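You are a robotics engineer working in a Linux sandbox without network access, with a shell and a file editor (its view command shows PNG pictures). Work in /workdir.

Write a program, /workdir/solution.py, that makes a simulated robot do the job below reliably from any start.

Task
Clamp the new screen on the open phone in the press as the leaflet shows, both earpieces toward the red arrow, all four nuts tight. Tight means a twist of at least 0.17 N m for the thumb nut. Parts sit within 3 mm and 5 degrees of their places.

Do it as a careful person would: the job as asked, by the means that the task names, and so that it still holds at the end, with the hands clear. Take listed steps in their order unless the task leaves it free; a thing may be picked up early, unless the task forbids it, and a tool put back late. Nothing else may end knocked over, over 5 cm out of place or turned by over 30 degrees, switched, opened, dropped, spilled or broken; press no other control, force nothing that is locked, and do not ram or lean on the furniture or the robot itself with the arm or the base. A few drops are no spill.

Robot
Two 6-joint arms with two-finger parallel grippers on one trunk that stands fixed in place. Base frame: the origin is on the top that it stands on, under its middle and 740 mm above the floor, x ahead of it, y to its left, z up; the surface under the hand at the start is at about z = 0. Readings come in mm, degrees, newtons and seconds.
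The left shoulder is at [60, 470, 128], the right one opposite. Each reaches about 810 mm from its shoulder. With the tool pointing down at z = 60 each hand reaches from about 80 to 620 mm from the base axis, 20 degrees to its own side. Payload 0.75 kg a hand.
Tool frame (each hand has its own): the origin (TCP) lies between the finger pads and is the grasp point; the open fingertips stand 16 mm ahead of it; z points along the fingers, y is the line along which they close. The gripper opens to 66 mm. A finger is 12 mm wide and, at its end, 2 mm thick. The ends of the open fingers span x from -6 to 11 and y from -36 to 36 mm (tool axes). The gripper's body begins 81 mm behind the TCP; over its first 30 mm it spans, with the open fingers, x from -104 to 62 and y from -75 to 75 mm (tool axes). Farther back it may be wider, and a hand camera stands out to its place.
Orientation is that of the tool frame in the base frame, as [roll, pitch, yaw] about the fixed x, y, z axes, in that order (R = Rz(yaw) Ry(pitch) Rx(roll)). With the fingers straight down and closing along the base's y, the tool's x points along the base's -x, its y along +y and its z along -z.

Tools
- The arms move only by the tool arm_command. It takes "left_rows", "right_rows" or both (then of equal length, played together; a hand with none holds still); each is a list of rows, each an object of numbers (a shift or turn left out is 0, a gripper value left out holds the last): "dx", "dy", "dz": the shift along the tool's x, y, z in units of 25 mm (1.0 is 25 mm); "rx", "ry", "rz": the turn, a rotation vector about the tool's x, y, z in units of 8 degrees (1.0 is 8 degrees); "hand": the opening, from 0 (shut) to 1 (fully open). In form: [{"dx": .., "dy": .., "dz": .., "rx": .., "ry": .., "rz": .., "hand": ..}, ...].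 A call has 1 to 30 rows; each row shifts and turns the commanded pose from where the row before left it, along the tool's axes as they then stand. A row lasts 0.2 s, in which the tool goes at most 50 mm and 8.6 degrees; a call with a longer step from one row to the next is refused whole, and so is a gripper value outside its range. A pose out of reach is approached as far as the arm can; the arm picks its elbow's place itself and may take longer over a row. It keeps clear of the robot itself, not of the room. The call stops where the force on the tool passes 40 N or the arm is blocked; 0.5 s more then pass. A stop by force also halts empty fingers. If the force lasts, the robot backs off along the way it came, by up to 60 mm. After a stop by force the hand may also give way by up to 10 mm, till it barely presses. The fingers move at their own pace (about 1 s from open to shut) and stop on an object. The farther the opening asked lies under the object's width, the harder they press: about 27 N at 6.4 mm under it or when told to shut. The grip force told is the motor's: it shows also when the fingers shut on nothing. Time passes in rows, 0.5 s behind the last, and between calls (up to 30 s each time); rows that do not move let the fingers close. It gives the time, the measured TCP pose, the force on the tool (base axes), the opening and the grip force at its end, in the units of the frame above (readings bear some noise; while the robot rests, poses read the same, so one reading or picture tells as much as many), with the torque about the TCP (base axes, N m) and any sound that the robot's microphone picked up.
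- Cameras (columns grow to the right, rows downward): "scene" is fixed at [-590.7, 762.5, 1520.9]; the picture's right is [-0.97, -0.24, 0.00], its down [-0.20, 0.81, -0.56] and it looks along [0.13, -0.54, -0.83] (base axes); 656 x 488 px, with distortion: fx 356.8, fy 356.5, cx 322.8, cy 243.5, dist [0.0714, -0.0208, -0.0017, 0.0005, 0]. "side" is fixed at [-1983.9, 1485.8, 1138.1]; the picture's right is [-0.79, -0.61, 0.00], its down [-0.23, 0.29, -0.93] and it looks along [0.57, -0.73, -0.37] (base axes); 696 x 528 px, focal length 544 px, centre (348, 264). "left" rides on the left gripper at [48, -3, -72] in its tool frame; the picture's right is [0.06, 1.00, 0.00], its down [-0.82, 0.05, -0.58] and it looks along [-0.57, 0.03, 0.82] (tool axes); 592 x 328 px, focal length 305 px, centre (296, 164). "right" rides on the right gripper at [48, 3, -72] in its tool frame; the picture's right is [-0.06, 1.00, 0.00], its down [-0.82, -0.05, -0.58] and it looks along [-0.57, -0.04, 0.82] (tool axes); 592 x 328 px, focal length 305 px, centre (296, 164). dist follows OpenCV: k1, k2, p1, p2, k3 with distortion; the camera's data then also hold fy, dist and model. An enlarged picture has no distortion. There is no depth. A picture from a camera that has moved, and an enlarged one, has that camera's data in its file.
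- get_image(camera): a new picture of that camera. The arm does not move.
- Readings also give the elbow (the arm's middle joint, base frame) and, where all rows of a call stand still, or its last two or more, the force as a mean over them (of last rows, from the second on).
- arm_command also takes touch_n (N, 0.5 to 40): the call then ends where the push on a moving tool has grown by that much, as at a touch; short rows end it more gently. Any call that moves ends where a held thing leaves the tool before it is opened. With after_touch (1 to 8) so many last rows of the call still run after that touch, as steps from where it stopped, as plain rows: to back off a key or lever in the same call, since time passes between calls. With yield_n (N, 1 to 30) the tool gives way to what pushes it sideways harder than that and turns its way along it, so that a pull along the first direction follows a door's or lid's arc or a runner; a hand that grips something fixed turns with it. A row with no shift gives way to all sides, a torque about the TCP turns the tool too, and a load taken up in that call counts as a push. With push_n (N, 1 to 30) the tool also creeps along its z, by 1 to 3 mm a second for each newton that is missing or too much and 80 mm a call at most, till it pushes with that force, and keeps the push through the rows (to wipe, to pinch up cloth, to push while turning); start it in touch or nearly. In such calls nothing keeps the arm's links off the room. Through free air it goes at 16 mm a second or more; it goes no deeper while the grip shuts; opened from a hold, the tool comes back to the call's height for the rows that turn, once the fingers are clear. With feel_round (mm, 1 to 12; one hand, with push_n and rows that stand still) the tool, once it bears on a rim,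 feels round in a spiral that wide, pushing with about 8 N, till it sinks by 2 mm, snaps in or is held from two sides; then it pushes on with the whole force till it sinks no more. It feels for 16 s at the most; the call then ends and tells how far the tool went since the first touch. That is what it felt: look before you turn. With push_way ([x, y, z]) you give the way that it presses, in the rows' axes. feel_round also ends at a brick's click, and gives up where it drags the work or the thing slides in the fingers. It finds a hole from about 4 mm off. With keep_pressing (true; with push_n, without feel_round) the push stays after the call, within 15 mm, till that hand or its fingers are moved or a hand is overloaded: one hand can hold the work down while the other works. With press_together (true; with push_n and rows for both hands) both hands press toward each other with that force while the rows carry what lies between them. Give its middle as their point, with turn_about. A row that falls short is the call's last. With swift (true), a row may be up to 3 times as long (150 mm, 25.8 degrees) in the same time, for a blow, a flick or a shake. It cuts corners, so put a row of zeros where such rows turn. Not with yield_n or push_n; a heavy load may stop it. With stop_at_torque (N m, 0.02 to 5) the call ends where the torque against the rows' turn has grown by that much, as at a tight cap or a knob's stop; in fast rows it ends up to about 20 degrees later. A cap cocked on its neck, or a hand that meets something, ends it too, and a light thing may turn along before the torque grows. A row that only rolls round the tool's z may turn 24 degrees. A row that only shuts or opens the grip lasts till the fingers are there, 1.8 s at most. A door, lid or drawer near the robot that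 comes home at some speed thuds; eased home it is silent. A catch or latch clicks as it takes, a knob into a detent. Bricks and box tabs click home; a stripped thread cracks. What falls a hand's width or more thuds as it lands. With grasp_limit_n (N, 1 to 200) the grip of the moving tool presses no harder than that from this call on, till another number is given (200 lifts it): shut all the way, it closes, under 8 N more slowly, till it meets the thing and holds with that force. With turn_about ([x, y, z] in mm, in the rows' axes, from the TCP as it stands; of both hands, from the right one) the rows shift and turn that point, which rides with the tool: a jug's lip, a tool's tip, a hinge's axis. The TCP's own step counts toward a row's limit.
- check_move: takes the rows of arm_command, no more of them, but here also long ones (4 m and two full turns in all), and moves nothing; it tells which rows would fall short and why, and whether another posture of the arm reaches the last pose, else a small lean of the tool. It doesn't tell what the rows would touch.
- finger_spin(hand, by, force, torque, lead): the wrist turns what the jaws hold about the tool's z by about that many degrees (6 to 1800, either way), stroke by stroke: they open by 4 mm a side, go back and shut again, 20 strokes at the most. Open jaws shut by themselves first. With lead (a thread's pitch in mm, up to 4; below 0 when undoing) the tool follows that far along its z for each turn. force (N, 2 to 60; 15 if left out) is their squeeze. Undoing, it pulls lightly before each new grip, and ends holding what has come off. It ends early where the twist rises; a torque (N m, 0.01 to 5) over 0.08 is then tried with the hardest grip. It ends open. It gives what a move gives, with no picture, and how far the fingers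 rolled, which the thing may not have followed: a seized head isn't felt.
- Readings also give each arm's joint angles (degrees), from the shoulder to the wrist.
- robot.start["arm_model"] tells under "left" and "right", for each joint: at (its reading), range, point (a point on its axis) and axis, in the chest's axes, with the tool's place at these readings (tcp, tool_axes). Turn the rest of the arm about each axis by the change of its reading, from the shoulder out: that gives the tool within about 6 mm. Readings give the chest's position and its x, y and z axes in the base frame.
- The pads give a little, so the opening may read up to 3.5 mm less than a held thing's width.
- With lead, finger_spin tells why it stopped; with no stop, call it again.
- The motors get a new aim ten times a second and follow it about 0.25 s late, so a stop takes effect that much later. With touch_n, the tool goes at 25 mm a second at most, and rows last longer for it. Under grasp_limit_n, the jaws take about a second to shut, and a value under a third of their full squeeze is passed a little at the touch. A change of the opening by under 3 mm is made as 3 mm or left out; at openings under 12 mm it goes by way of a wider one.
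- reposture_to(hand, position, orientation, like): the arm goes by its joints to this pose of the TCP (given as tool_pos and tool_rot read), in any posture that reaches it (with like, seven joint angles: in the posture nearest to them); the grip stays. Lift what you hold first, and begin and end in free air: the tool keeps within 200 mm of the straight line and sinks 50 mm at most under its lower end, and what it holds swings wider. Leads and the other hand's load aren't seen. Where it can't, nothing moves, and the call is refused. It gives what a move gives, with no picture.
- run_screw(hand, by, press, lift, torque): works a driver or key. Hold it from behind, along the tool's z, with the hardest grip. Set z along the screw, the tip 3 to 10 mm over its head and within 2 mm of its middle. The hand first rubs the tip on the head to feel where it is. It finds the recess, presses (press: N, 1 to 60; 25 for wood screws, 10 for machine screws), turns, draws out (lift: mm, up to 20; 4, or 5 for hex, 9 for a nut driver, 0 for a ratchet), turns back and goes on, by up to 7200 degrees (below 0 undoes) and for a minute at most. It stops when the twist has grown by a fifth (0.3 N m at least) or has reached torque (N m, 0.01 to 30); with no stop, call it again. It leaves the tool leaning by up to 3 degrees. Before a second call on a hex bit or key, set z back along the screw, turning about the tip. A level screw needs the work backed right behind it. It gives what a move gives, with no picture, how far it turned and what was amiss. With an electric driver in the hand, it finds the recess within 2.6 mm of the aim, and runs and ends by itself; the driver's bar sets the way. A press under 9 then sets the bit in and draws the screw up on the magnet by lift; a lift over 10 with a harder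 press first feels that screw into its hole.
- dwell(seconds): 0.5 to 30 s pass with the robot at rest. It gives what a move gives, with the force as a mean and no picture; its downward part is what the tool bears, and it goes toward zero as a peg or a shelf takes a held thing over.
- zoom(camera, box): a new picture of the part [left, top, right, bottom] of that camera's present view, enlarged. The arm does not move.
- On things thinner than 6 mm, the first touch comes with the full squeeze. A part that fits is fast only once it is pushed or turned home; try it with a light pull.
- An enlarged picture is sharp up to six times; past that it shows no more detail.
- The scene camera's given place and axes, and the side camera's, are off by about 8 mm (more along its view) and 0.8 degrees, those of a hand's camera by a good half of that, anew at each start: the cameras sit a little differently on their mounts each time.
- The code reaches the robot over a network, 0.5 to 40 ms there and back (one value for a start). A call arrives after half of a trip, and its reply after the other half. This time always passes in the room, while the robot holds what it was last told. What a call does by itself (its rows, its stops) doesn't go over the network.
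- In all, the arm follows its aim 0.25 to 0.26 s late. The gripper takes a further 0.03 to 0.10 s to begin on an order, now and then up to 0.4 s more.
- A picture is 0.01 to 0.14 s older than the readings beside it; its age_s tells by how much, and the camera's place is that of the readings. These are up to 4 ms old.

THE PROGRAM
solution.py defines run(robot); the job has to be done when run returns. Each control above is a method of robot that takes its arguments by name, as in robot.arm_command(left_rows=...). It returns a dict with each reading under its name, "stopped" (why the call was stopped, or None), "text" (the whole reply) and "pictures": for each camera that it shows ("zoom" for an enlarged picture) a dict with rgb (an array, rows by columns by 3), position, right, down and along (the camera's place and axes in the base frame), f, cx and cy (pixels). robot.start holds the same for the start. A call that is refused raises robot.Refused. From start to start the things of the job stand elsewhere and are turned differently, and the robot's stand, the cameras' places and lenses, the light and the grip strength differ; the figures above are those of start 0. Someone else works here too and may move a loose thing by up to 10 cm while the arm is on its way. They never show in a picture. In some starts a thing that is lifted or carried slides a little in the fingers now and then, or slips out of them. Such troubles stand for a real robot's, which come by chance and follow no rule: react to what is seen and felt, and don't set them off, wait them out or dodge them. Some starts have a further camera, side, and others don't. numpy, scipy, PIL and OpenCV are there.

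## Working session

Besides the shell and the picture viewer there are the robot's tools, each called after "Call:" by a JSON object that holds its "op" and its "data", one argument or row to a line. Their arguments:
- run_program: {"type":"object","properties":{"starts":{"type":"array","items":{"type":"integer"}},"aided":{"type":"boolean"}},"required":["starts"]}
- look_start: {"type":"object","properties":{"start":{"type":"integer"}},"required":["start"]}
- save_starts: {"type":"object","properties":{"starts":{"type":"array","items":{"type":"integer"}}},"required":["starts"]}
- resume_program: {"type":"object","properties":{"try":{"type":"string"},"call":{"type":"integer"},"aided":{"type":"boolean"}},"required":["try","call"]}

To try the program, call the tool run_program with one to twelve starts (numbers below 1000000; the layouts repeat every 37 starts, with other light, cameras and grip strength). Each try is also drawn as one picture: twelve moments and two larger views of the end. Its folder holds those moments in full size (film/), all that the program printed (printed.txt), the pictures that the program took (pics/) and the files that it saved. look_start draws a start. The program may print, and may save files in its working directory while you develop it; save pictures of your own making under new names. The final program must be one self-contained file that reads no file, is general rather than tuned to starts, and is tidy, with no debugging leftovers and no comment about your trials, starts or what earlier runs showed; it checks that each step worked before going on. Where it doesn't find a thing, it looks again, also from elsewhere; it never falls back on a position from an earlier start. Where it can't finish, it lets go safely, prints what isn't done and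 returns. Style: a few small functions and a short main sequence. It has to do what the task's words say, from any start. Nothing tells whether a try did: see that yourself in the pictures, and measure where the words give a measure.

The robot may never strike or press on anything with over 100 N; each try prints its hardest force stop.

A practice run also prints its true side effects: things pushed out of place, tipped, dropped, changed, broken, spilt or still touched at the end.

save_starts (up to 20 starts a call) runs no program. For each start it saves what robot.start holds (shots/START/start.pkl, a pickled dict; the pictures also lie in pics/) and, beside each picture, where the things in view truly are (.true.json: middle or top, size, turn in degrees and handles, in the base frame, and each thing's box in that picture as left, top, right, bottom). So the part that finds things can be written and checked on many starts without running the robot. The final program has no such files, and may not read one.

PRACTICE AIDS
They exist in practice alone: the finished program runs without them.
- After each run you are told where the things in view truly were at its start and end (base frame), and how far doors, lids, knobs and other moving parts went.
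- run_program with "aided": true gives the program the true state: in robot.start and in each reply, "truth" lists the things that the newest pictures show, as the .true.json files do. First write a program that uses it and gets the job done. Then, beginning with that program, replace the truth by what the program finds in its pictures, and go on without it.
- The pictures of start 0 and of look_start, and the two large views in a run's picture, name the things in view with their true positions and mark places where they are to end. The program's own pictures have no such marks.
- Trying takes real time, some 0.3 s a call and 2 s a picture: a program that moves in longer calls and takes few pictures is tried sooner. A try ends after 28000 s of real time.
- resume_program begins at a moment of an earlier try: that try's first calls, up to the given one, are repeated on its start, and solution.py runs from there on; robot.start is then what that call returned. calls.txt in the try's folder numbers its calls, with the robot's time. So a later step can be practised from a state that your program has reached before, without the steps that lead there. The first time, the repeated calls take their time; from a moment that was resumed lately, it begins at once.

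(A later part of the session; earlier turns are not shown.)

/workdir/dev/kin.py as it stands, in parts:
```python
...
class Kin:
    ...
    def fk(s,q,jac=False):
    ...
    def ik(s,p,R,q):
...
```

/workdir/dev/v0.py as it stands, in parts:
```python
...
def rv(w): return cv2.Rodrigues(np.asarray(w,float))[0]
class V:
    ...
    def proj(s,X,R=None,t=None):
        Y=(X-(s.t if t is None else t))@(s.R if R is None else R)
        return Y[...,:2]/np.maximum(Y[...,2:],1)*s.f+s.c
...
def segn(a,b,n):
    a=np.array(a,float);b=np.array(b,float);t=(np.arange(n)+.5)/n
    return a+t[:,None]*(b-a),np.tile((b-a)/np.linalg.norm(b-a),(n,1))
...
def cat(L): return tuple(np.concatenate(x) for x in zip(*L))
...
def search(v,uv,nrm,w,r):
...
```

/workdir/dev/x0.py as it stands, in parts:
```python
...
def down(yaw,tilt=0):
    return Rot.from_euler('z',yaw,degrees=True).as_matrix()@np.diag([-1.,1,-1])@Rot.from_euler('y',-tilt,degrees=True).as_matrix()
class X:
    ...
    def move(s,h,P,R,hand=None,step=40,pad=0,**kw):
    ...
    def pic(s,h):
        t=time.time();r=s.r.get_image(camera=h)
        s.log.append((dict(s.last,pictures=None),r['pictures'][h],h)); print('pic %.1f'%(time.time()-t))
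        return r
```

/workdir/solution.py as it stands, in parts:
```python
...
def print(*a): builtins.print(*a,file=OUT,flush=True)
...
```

View /workdir/pics/m.png

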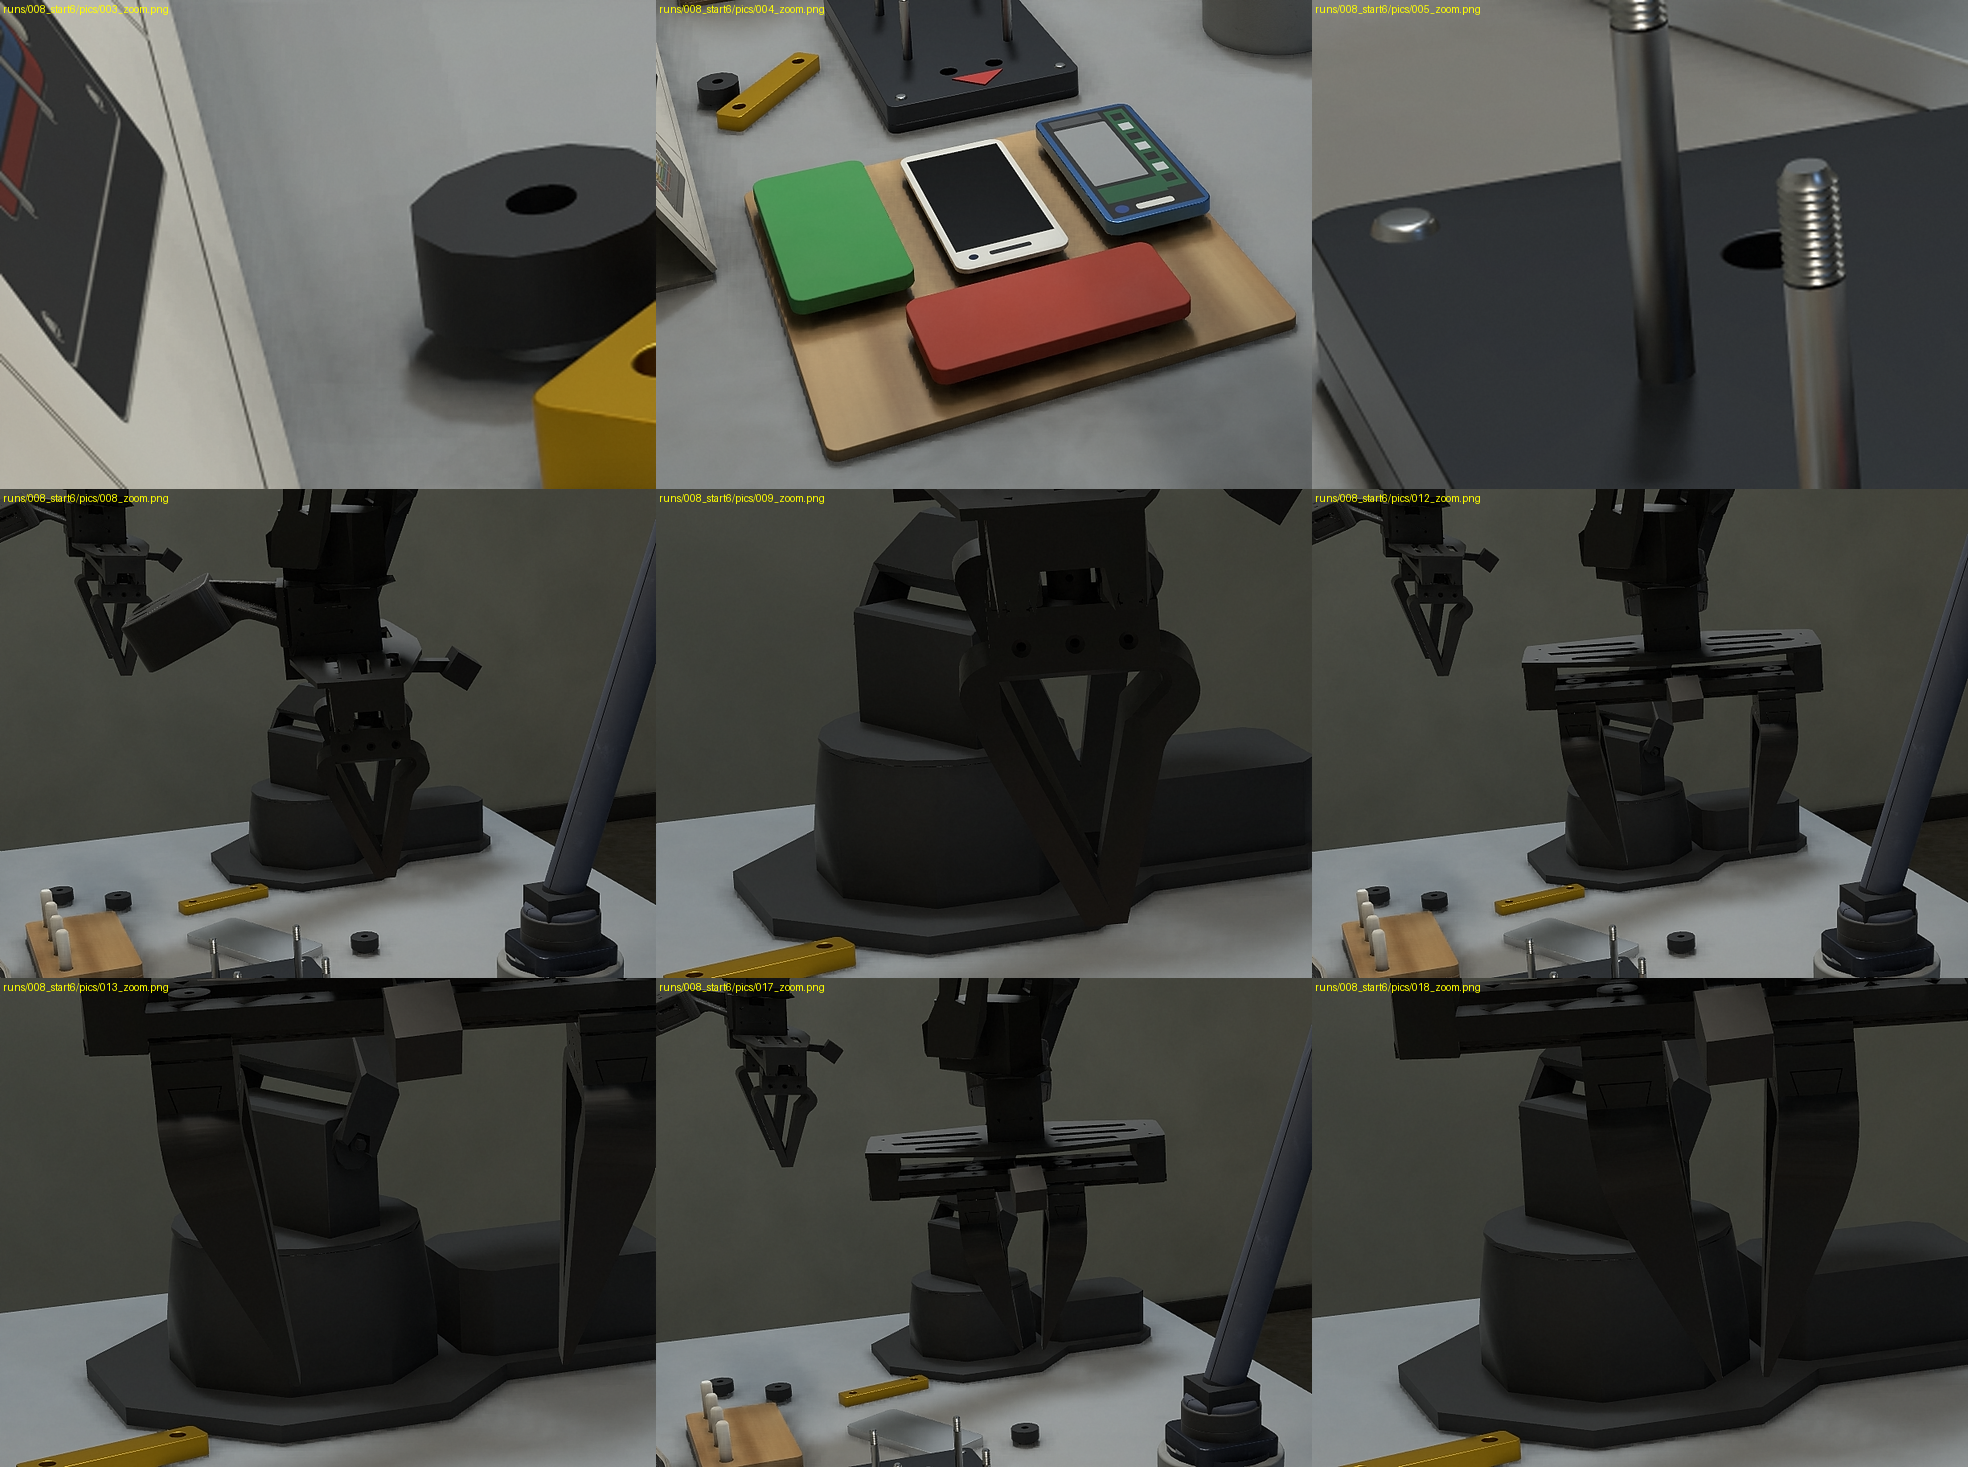

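```bash
cd /workdir; python - <<'EOF'
from PIL import Image
import numpy as np
ims=[]
for f in ['runs/008_start6/pics/010_left.png','runs/008_start6/pics/019_left.png','shots/0/pics/000_left.png','shots/9/pics/000_right.png']:
    a=np.array(Image.open(f).convert('RGB'))/255.
    ims.append(np.array(Image.fromarray((a**.55*255).astype(np.uint8)).resize((888,492),Image.BICUBIC)))
Image.fromarray(np.vstack([np.hstack(ims[:2]),np.hstack(ims[2:])])).save('pics/m.png')
EOF
```

```text
(no output)
```

View /workdir/pics/m.png

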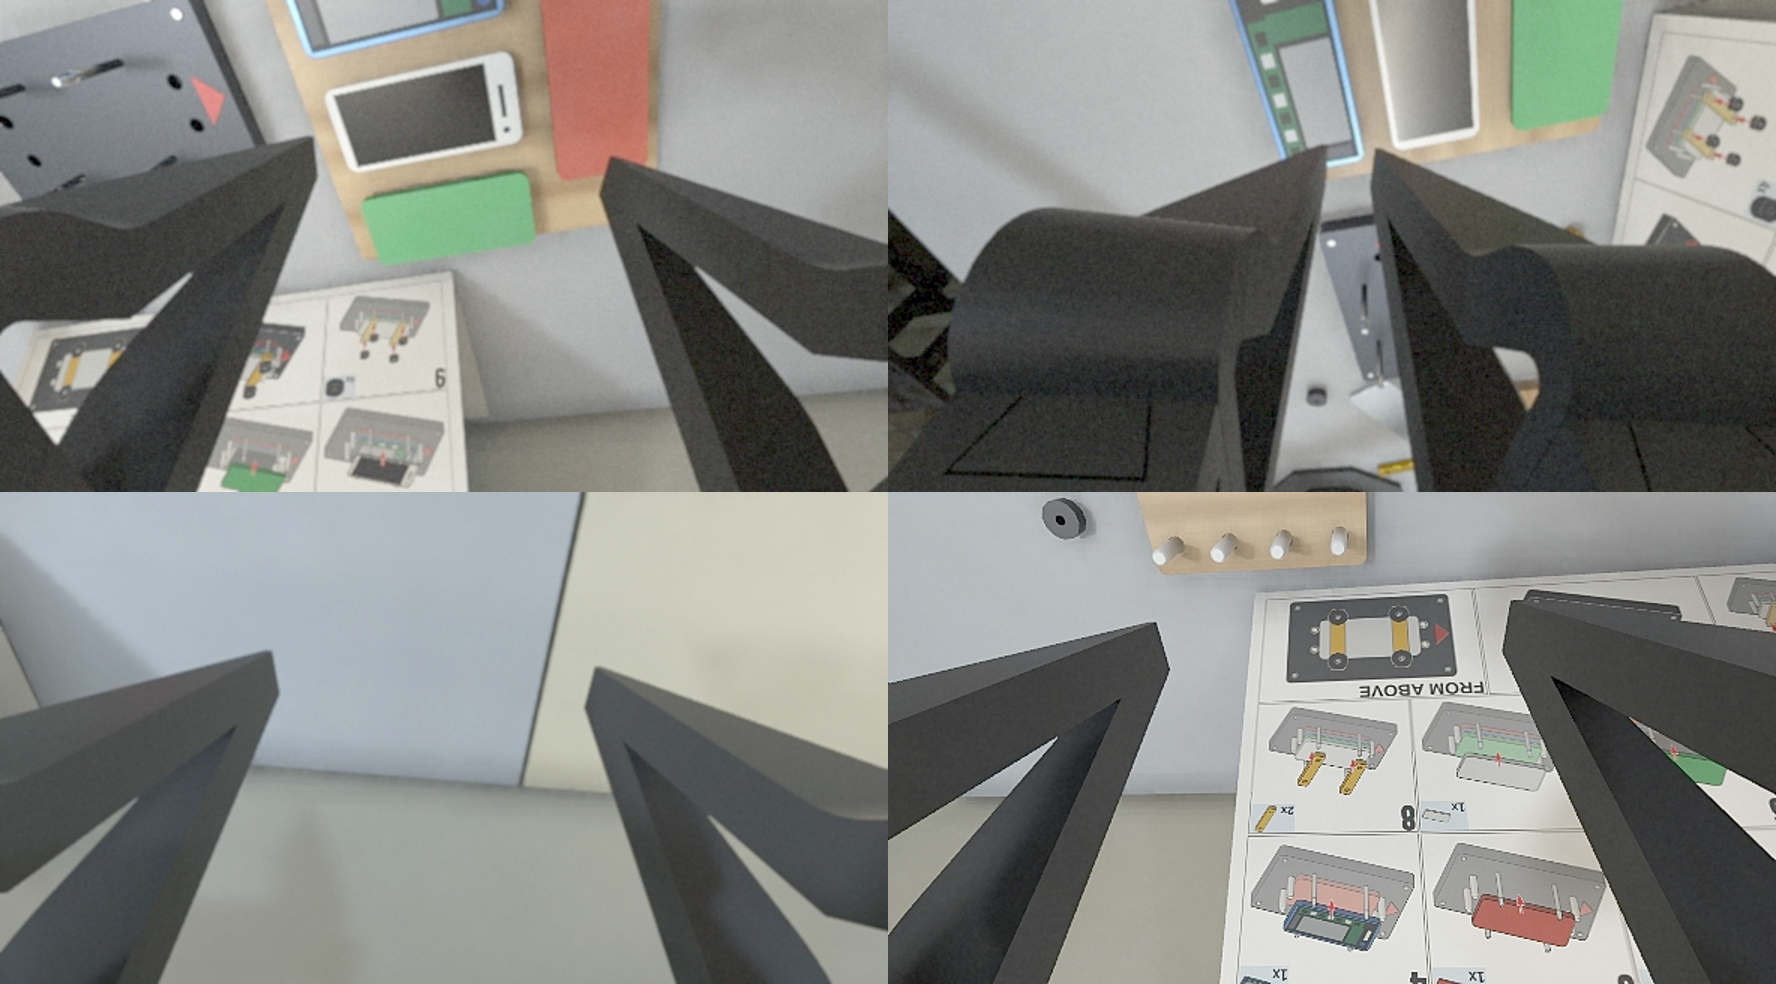

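```bash
cd /workdir; cat > dev/a8.py <<'EOF'
import sys,pickle;sys.path.insert(0,'dev')
from v0 import *
np.set_printoptions(precision=2,suppress=True,linewidth=200)
D=[]
for s in range(20):
    d=pickle.load(open(f'shots/{s}/start.pkl','rb'))
    for h in('left','right'):
        v=V(d['pictures'][h]);R=Rot.from_euler('xyz',d[h+'_tool_rot'],degrees=True).as_matrix()
        v.t=R.T@(v.t-d[h+'_tool_pos']);v.R=R.T@v.R;D.append(dict(v=v,R=v.R,t=v.t.copy(),o=d[h+'_opening'],s=s,h=h))
for h in('left','right'):
    print(h,np.mean([d['t'] for d in D if d['h']==h],0),np.std([d['t'] for d in D if d['h']==h],0),np.mean([d['R'] for d in D if d['h']==h],0).T.round(4).tolist())
# A(x,z) B(x,z) C(x at z=-30) E0(x,y at z=14) E1(x,y at z=-20)
g=np.array([5.5,16,-5,16,-23,6,1.2,17,13.])
def model(g,o):
    L=[]
    for s in(1,-1):
        y=s*o/2
        P=[([g[7],y+s*g[8],-20],[g[5],y+s*g[6],14],14),([g[0],y,g[1]],[g[2],y,g[3]],8),([g[2],y,g[3]],[g[4],y,-30],20)]
        for a,b,n in P:
            X,T=segn(a,b,n+2);L.append((X[1:-1],T[1:-1]*s))
    return cat(L)
def meas(d,g,r):
    v=d['v'];X,T=model(g,d['o']);uv=v.proj(X,d['R'],d['t']);t=v.proj(X+.1*T,d['R'],d['t'])-uv;t/=np.linalg.norm(t,axis=1)[:,None]
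    n=np.c_[-t[:,1],t[:,0]];off,st=search(v,uv,n,np.ones((len(X),3))/3,r)
    ok=(st>4)&(uv>3).all(1)&(uv<[589,325]).all(1)
    return np.where(ok)[0],(uv+n*off[:,None])[ok],n[ok]
for d in D:
    v=d['v'];X,T=model(g,d['o']);gr=cv2.GaussianBlur(np.log(v.img.mean(2)+15),(0,0),2);best=(-1e9,)
    for dx in range(-14,15,1):
      for dy in range(-12,13,1):
       for dz in (-6,0,6):
        t=v.t+[dx,dy,dz];uv=v.proj(X,v.R,t);tt=v.proj(X+.1*T,v.R,t)-uv;tt/=np.linalg.norm(tt,axis=1)[:,None];n=np.c_[-tt[:,1],tt[:,0]]
        a=np.clip(uv-4*n,0,[591,327]).astype(int);b=np.clip(uv+4*n,0,[591,327]).astype(int)
        sc=np.clip(gr[b[:,1],b[:,0]]-gr[a[:,1],a[:,0]],-.5,.7).sum()
        if sc>best[0]:best=(sc,t)
    d['t']=best[1]
from scipy.sparse import lil_matrix
x=np.r_[g,np.concatenate([np.r_[d['t']-d['v'].t,0,0,0] for d in D])]
for r in(10,6,4,3,3):
    ms=[meas(d,x[:9],r) for d in D]
    def f(x):
        out=[];X=model(x[:9],65.9)[0]
        for j,(d,m) in enumerate(zip(D,ms)):
            y=x[9+6*j:15+6*j];e=((d['v'].proj(X[m[0]],rv(np.radians(y[3:]))@d['v'].R,d['v'].t+y[:3])-m[1])*m[2]).sum(1)
            c=r/8;out.append(np.r_[np.sign(e)*c*np.sqrt(np.log1p((e/c)**2))/.3,y/[4,4,4,.5,.5,.5]])
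        return np.concatenate(out)
    S=lil_matrix((len(f(x)),len(x)));S[:,:9]=1;o=0
    for j,m in enumerate(ms):S[o:o+len(m[0])+6,9+6*j:15+6*j]=1;o+=len(m[0])+6
    s=least_squares(f,x,jac_sparsity=S,x_scale='jac',max_nfev=40,tr_options=dict(atol=1e-10,btol=1e-10));x=s.x
    for j,d in enumerate(D):y=x[9+6*j:15+6*j];d['R']=rv(np.radians(y[3:]))@d['v'].R;d['t']=d['v'].t+y[:3]
    print(x[:9],np.median(abs(s.fun))*.3)
Y=x[9:].reshape(-1,6);print('mean',Y.mean(0),'std',Y.std(0),'max',abs(Y).max(0))
for j,d in enumerate(D):
    if d['s'] in(0,4,9,17):print(d['s'],d['h'],Y[j],len(ms[j][0]))
EOF
time python dev/a8.py
```

```text
left [ 47.64  -2.95 -71.67] [1.3  0.8  0.98] [[0.0603, 0.9982, -0.0003], [-0.8167, 0.0491, -0.575], [-0.5739, 0.0349, 0.8182]]
right [ 47.64   2.91 -71.69] [0.53 0.17 0.3 ] [[-0.0597, 0.9982, -0.0003], [-0.8169, -0.049, -0.5748], [-0.5737, -0.034, 0.8183]]
[-1.93 20.49 -0.53 19.5  -8.45 12.05 -2.74 20.2   7.43] 0.2857441695777112
[-28.91  39.34  -1.08  18.05  -9.11   9.71   2.04  18.9    9.17] 0.10313493569525374
[-309.92  258.71   -1.31   17.22   -9.23    6.43   14.39   15.44   21.82] 0.08368642568693455
[-1178.36   932.79    -1.54    15.62    -9.28     5.42    18.24    14.31    25.76] 0.07859113932566374
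[-3011.61  2352.61    -0.95    19.27    -9.24     5.33    18.29    14.28    25.8 ] 0.07840285628334898
mean [ 0.    0.47 -0.39  0.15 -0.01  0.46] std [3.53 3.39 5.16 0.73 0.66 1.34] max [10.46  9.65 12.36  1.86  2.3   5.71]
0 left [ 0.72  1.16  3.6  -0.21  0.76  0.32] 67
0 right [ 4.75 -2.32 -7.53  0.74 -0.25  0.74] 59
4 left [-5.11  0.3  -1.08  0.42 -0.27  0.46] 72
4 right [ 3.01  1.05 -4.64 -0.23  0.21 -0.02] 70
9 left [ 0.31  3.88  4.4  -0.3  -0.24 -0.48] 67
9 right [-10.46  -0.15   1.27   0.25  -1.17   0.43] 60
17 left [-1.37  2.45  7.57  0.36  0.15  0.44] 65
17 right [-3.53  2.53  0.19  0.33 -0.3   2.44] 67
real	0m16.420s
user	0m16.306s
sys	0m0.236s
```

```bash
cd /workdir; cat dev/x0.py dev/kin.py > solution.py; cat >> solution.py <<'EOF'
import builtins,cv2
OUT=open('out.txt','w')
def print(*a): builtins.print(*a,file=OUT,flush=True)
def run(robot):
    x=X(robot); L=[]; rng=np.random.default_rng(int(robot.start['right_tool_pos'][0]))
    T={t['name']:t for t in robot.start['truth']}
    c=np.array(T['new screen']['centre'])*[1,1,0]+[-43,-219,0]
    K={h:Kin(robot.start['arm_model'][h],np.array([0,0,128.])) for h in('left','right')}
    def q_of(h): return np.array(x.last[h+'_joint angles'])[K[h].idx]
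    def sync(h,P,R):
        x.last=robot.reposture_to(hand=h,position=[float(v) for v in P],orientation=list(Rot.from_matrix(R).as_euler('xyz',degrees=True)));x.cmd[h]=(np.array(P,float),R)
    def mv(h,P,R,tag,**k):
        q0=q_of(h);c0=K[h].ik(*x.cmd[h],q0);x.move(h,P,R,**k)
        L.append((h,tag,q0,c0,q_of(h),K[h].ik(P,R,q_of(h)),{a:b for a,b in x.last.items() if a not in('pictures','truth')}))
        if x.last['stopped']: print(x.last['text']); sync(h,P,R)
    sync('left',[300,400,250],down(0));sync('right',[280,-400,250],down(0))
    for h,sg in (('right',1),('left',-1)):
        S=np.array([60,-470*sg,0.])
        for i in range(14):
            while True:
                yaw=sg*(70+rng.uniform(-120,100)); z=rng.uniform(100,200);tilt=rng.uniform(-25,25);R=down(yaw,tilt)
                ax=R@[-.45,0,.89];cam=c+[0,0,16]-ax*(z+56)/-ax[2]+np.r_[rng.normal(0,15,2),0];P=cam-R@[48,0,-72]
                W=P-200*R[:,2]-S-[0,0,128]
                if np.linalg.norm(W)<592 and P[2]>110 and P[0]>120 and W[0]>50 and P[0]<c[0]+90:break
            mv(h,P,R,'big');x.pic(h)
        for i in range(7):
            r=rng.uniform(200,560);a=sg*np.radians(rng.uniform(35,70) if r>300 else rng.uniform(0,40));P=S+[r*np.cos(a),r*np.sin(a),rng.uniform(110,130)];P[0]=min(P[0],c[0]+100)
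            mv(h,P+[0,0,20],down(sg*50),'big');mv(h,P,down(sg*50),'mid')
            qc=K[h].ik(P,down(sg*50),q_of(h))
            for j in range(12):
                d=rng.uniform(-1,1,6)*[.6,2.2,1.3,.9,.9,.9]
                mv(h,*K[h].fk(qc+d),'small')
        mv(h,[280,-400*sg,250],down(0),'big')
    pickle.dump((robot.start['arm_model'],L,x.log,robot.start['truth']),open('log.pkl','wb'))
EOF
python - <<'EOF'
import sys;sys.path.insert(0,'/workdir/dev')
from x0 import *
print(down(0,20)[:,2])
EOF
```

```text
[ 0.34  0.   -0.94]
```

Call:
{"op": "run_program", "data": {
  "starts": [0,3,4,9,13,17],
  "aided": true
}}

```text
start 0: the program ran to its end; ended at 231 s after 256 calls; force stops 0; side effects: none; picture: runs/009_start0/film.png
truly, at the start (base frame, mm): press bed middle [273.0, 272.0, 18.0], turned 0.0 degrees; open phone middle [180.0, 164.0, 18.0], turned -90.0 degrees; new screen middle [258.0, 164.0, 15.0], turned -90.0 degrees; press pad middle [336.0, 164.0, 18.0], turned -90.0 degrees; pressure plate middle [246.0, -491.0, 4.0], turned 142.0 degrees; guide pin middle [348.0, -224.0, 26.0], turned 90.0 degrees; guide pin middle [348.0, -262.0, 26.0], turned 90.0 degrees; guide pin middle [348.0, -300.0, 26.0], turned 90.0 degrees; guide pin middle [348.0, -338.0, 26.0], turned 90.0 degrees; clamp bar middle [95.0, -113.0, 5.0], turned -93.0 degrees; clamp bar middle [195.0, -362.0, 5.0], turned -63.0 degrees; thumb nut middle [339.0, -104.0, 7.0], turned 98.0 degrees; thumb nut middle [297.0, -463.0, 12.0], turned -33.0 degrees; thumb nut middle [413.0, -319.0, 7.0], turned -62.0 degrees; thumb nut middle [393.0, -412.0, 7.0], turned 10.0 degrees; leaflet middle [487.0, -56.0, 133.0], turned -90.0 degrees
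truly, at the end (base frame, mm): press bed middle [273.0, 272.0, 18.0], turned 0.0 degrees; open phone middle [180.0, 164.0, 18.0], turned -90.0 degrees; new screen middle [258.0, 164.0, 15.0], turned -90.0 degrees; press pad middle [336.0, 164.0, 18.0], turned -90.0 degrees; pressure plate middle [246.0, -491.0, 4.0], turned 142.0 degrees; guide pin middle [348.0, -224.0, 26.0], turned 90.0 degrees; guide pin middle [348.0, -262.0, 26.0], turned 90.0 degrees; guide pin middle [348.0, -300.0, 26.0], turned 90.0 degrees; guide pin middle [348.0, -338.0, 26.0], turned 90.0 degrees; clamp bar middle [95.0, -113.0, 5.0], turned -93.0 degrees; clamp bar middle [195.0, -362.0, 5.0], turned -63.0 degrees; thumb nut middle [339.0, -104.0, 7.0], turned 98.0 degrees; thumb nut middle [297.0, -463.0, 12.0], turned -33.0 degrees; thumb nut middle [393.0, -412.0, 7.0], turned 10.0 degrees

start 3: the program ran to its end; ended at 222 s after 256 calls; force stops 0; side effects: none; picture: runs/009_start3/film.png
truly, at the start (base frame, mm): press bed middle [408.0, 374.0, 18.0], turned 0.0 degrees; open phone middle [330.0, 264.0, 18.0], turned -90.0 degrees; new screen middle [408.0, 264.0, 15.0], turned -90.0 degrees; press pad middle [486.0, 264.0, 18.0], turned -90.0 degrees; pressure plate middle [185.0, 43.0, 4.0], turned -106.0 degrees; guide pin middle [498.0, -124.0, 26.0], turned 90.0 degrees; guide pin middle [498.0, -162.0, 26.0], turned 90.0 degrees; guide pin middle [498.0, -200.0, 26.0], turned 90.0 degrees; guide pin middle [498.0, -238.0, 26.0], turned 90.0 degrees; clamp bar middle [242.0, -295.0, 5.0], turned -175.0 degrees; clamp bar middle [445.0, -34.0, 5.0], turned 5.0 degrees; thumb nut middle [323.0, -220.0, 7.0], turned 130.0 degrees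; thumb nut middle [428.0, -286.0, 7.0], turned 32.0 degrees; thumb nut middle [480.0, -332.0, 7.0], turned -125.0 degrees; thumb nut middle [194.0, 54.0, 15.0], turned 166.0 degrees; leaflet middle [633.0, 66.0, 133.0], turned -90.0 degrees
truly, at the end (base frame, mm): press bed middle [408.0, 374.0, 18.0], turned 0.0 degrees; open phone middle [330.0, 264.0, 18.0], turned -90.0 degrees; new screen middle [408.0, 264.0, 15.0], turned -90.0 degrees; press pad middle [486.0, 264.0, 18.0], turned -90.0 degrees; pressure plate middle [185.0, 43.0, 4.0], turned -106.0 degrees; guide pin middle [498.0, -124.0, 26.0], turned 90.0 degrees; guide pin middle [498.0, -162.0, 26.0], turned 90.0 degrees; guide pin middle [498.0, -200.0, 26.0], turned 90.0 degrees; guide pin middle [498.0, -238.0, 26.0], turned 90.0 degrees; clamp bar middle [242.0, -295.0, 5.0], turned -175.0 degrees; clamp bar middle [445.0, -34.0, 5.0], turned 5.0 degrees; thumb nut middle [323.0, -220.0, 7.0], turned 130.0 degrees; thumb nut middle [428.0, -286.0, 7.0], turned 32.0 degrees; thumb nut middle [480.0, -332.0, 7.0], turned -125.0 degrees; thumb nut middle [194.0, 54.0, 15.0], turned 166.0 degrees

start 4: the program ran to its end; ended at 233 s after 256 calls; force stops 0; side effects: none; picture: runs/009_start4/film.png
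truly, at the start (base frame, mm): press bed middle [308.0, 374.0, 18.0], turned 0.0 degrees; open phone middle [230.0, 264.0, 18.0], turned -90.0 degrees; new screen middle [308.0, 264.0, 15.0], turned -90.0 degrees; press pad middle [386.0, 264.0, 18.0], turned -90.0 degrees; pressure plate middle [219.0, -127.0, 4.0], turned -85.0 degrees; guide pin middle [398.0, -124.0, 26.0], turned 90.0 degrees; guide pin middle [398.0, -162.0, 26.0], turned 90.0 degrees; guide pin middle [398.0, -200.0, 26.0], turned 90.0 degrees; guide pin middle [398.0, -238.0, 26.0], turned 90.0 degrees; clamp bar middle [167.0, -313.0, 5.0], turned -7.0 degrees; clamp bar middle [447.0, -311.0, 5.0], turned -46.0 degrees; thumb nut middle [103.0, -91.0, 7.0], turned 25.0 degrees; thumb nut middle [344.0, 70.0, 7.0], turned -26.0 degrees; thumb nut middle [130.0, -207.0, 7.0], turned -160.0 degrees; thumb nut middle [302.0, -322.0, 7.0], turned 173.0 degrees; leaflet middle [531.0, 56.0, 133.0], turned -89.0 degrees
truly, at the end (base frame, mm): press bed middle [308.0, 374.0, 18.0], turned 0.0 degrees; open phone middle [230.0, 264.0, 18.0], turned -90.0 degrees; new screen middle [308.0, 264.0, 15.0], turned -90.0 degrees; press pad middle [386.0, 264.0, 18.0], turned -90.0 degrees; pressure plate middle [219.0, -127.0, 4.0], turned -85.0 degrees; guide pin middle [398.0, -124.0, 26.0], turned 90.0 degrees; guide pin middle [398.0, -162.0, 26.0], turned 90.0 degrees; guide pin middle [398.0, -200.0, 26.0], turned 90.0 degrees; guide pin middle [398.0, -238.0, 26.0], turned 90.0 degrees; clamp bar middle [167.0, -313.0, 5.0], turned -7.0 degrees; clamp bar middle [447.0, -311.0, 5.0], turned -46.0 degrees; thumb nut middle [103.0, -91.0, 7.0], turned 25.0 degrees; thumb nut middle [344.0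, 70.0, 7.0], turned -26.0 degrees; thumb nut middle [130.0, -207.0, 7.0], turned -160.0 degrees; thumb nut middle [302.0, -322.0, 7.0], turned 173.0 degrees

start 9: the program ran to its end; ended at 243 s after 256 calls; force stops 0; side effects: none; picture: runs/009_start9/film.png
truly, at the start (base frame, mm): press bed middle [258.0, 324.0, 18.0], turned 0.0 degrees; open phone middle [180.0, 214.0, 18.0], turned -90.0 degrees; new screen middle [258.0, 214.0, 15.0], turned -90.0 degrees; press pad middle [336.0, 214.0, 18.0], turned -90.0 degrees; pressure plate middle [62.0, -115.0, 4.0], turned -86.0 degrees; guide pin middle [348.0, -174.0, 26.0], turned 90.0 degrees; guide pin middle [348.0, -212.0, 26.0], turned 90.0 degrees; guide pin middle [348.0, -250.0, 26.0], turned 90.0 degrees; guide pin middle [348.0, -288.0, 26.0], turned 90.0 degrees; clamp bar middle [218.0, -160.0, 5.0], turned -112.0 degrees; clamp bar middle [209.0, -458.0, 5.0], turned -128.0 degrees; thumb nut middle [206.0, -146.0, 17.0], turned -11.0 degrees; thumb nut middle [105.0, -298.0, 7.0], turned -117.0 degrees; thumb nut middle [328.0, -364.0, 7.0], turned 169.0 degrees; leaflet middle [482.0, -30.0, 133.0], turned -90.0 degrees
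truly, at the end (base frame, mm): press bed middle [258.0, 324.0, 18.0], turned 0.0 degrees; open phone middle [180.0, 214.0, 18.0], turned -90.0 degrees; new screen middle [258.0, 214.0, 15.0], turned -90.0 degrees; press pad middle [336.0, 214.0, 18.0], turned -90.0 degrees; pressure plate middle [62.0, -115.0, 4.0], turned -86.0 degrees; guide pin middle [348.0, -174.0, 26.0], turned 90.0 degrees; guide pin middle [348.0, -212.0, 26.0], turned 90.0 degrees; guide pin middle [348.0, -250.0, 26.0], turned 90.0 degrees; guide pin middle [348.0, -288.0, 26.0], turned 90.0 degrees; clamp bar middle [218.0, -160.0, 5.0], turned -112.0 degrees; clamp bar middle [209.0, -458.0, 5.0], turned -128.0 degrees; thumb nut middle [206.0, -146.0, 17.0], turned -11.0 degrees; thumb nut middle [105.0, -298.0, 7.0], turned -117.0 degrees; thumb nut middle [328.0, -364.0, 7.0], turned 169.0 degrees; thumb nut middle [137.0, -165.0, 7.0], turned 62.0 degrees

start 13: the program ran to its end; ended at 212 s after 257 calls; force stops 1, the hardest at 41 N; side effects: none; picture: runs/009_start13/film.png
truly, at the start (base frame, mm): press bed middle [433.0, 279.0, 18.0], turned 5.0 degrees; open phone middle [328.0, 166.0, 18.0], turned -89.0 degrees; new screen middle [408.0, 164.0, 15.0], turned -90.0 degrees; press pad middle [486.0, 164.0, 18.0], turned -90.0 degrees; pressure plate middle [151.0, -77.0, 4.0], turned -156.0 degrees; guide pin middle [498.0, -224.0, 26.0], turned 90.0 degrees; guide pin middle [498.0, -262.0, 26.0], turned 90.0 degrees; guide pin middle [498.0, -300.0, 26.0], turned 90.0 degrees; clamp bar middle [293.0, -266.0, 5.0], turned 106.0 degrees; clamp bar middle [375.0, -352.0, 5.0], turned -114.0 degrees; thumb nut middle [349.0, -185.0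, 7.0], turned -104.0 degrees; thumb nut middle [424.0, -173.0, 7.0], turned 85.0 degrees; thumb nut middle [291.0, -395.0, 7.0], turned 81.0 degrees; leaflet middle [630.0, -76.0, 133.0], turned -89.0 degrees
truly, at the end (base frame, mm): press bed middle [433.0, 279.0, 18.0], turned 5.0 degrees; open phone middle [328.0, 166.0, 18.0], turned -89.0 degrees; new screen middle [408.0, 164.0, 15.0], turned -90.0 degrees; press pad middle [486.0, 164.0, 18.0], turned -90.0 degrees; pressure plate middle [151.0, -77.0, 4.0], turned -156.0 degrees; guide pin middle [498.0, -224.0, 26.0], turned 90.0 degrees; guide pin middle [498.0, -262.0, 26.0], turned 90.0 degrees; guide pin middle [498.0, -300.0, 26.0], turned 90.0 degrees; guide pin middle [498.0, -338.0, 26.0], turned 90.0 degrees; clamp bar middle [293.0, -266.0, 5.0], turned 106.0 degrees; clamp bar middle [375.0, -352.0, 5.0], turned -114.0 degrees; thumb nut middle [349.0, -185.0, 7.0], turned -104.0 degrees; thumb nut middle [176.0, -41.0, 15.0], turned -99.0 degrees; thumb nut middle [424.0, -173.0, 7.0], turned 85.0 degrees; thumb nut middle [291.0, -395.0, 7.0], turned 81.0 degrees

start 17: the program ran to its end; ended at 235 s after 256 calls; force stops 0; side effects: none; picture: runs/009_start17/film.png
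truly, at the start (base frame, mm): press bed middle [255.0, 370.0, 18.0], turned 0.0 degrees; open phone middle [180.0, 264.0, 18.0], turned -90.0 degrees; new screen middle [258.0, 264.0, 15.0], turned -90.0 degrees; press pad middle [336.0, 264.0, 18.0], turned -90.0 degrees; pressure plate middle [60.0, -207.0, 4.0], turned 99.0 degrees; guide pin middle [348.0, -124.0, 26.0], turned 90.0 degrees; guide pin middle [348.0, -162.0, 26.0], turned 90.0 degrees; guide pin middle [348.0, -200.0, 26.0], turned 90.0 degrees; guide pin middle [348.0, -238.0, 26.0], turned 90.0 degrees; clamp bar middle [133.0, -324.0, 5.0], turned -112.0 degrees; clamp bar middle [112.0, 92.0, 5.0], turned 87.0 degrees; thumb nut middle [312.0, -287.0, 7.0], turned -77.0 degrees; thumb nut middle [209.0, -205.0, 7.0], turned 146.0 degrees; thumb nut middle [103.0, -102.0, 7.0], turned 51.0 degrees; thumb nut middle [307.0, -344.0, 7.0], turned 66.0 degrees; leaflet middle [487.0, 44.0, 133.0], turned -90.0 degrees
truly, at the end (base frame, mm): press bed middle [255.0, 370.0, 18.0], turned 0.0 degrees; open phone middle [180.0, 264.0, 18.0], turned -90.0 degrees; new screen middle [258.0, 264.0, 15.0], turned -90.0 degrees; press pad middle [336.0, 264.0, 18.0], turned -90.0 degrees; pressure plate middle [60.0, -207.0, 4.0], turned 99.0 degrees; guide pin middle [348.0, -124.0, 26.0], turned 90.0 degrees; guide pin middle [348.0, -162.0, 26.0], turned 90.0 degrees; guide pin middle [348.0, -200.0, 26.0], turned 90.0 degrees; guide pin middle [348.0, -238.0, 26.0], turned 90.0 degrees; clamp bar middle [133.0, -324.0, 5.0], turned -112.0 degrees; clamp bar middle [112.0, 92.0, 5.0], turned 87.0 degrees; thumb nut middle [312.0, -287.0, 7.0], turned -77.0 degrees; thumb nut middle [209.0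, -205.0, 7.0], turned 146.0 degrees; thumb nut middle [103.0, -102.0, 7.0], turned 51.0 degrees; thumb nut middle [307.0, -344.0, 7.0], turned 66.0 degrees; leaflet middle [487.0, 44.0, 133.0], turned -90.0 degrees
```

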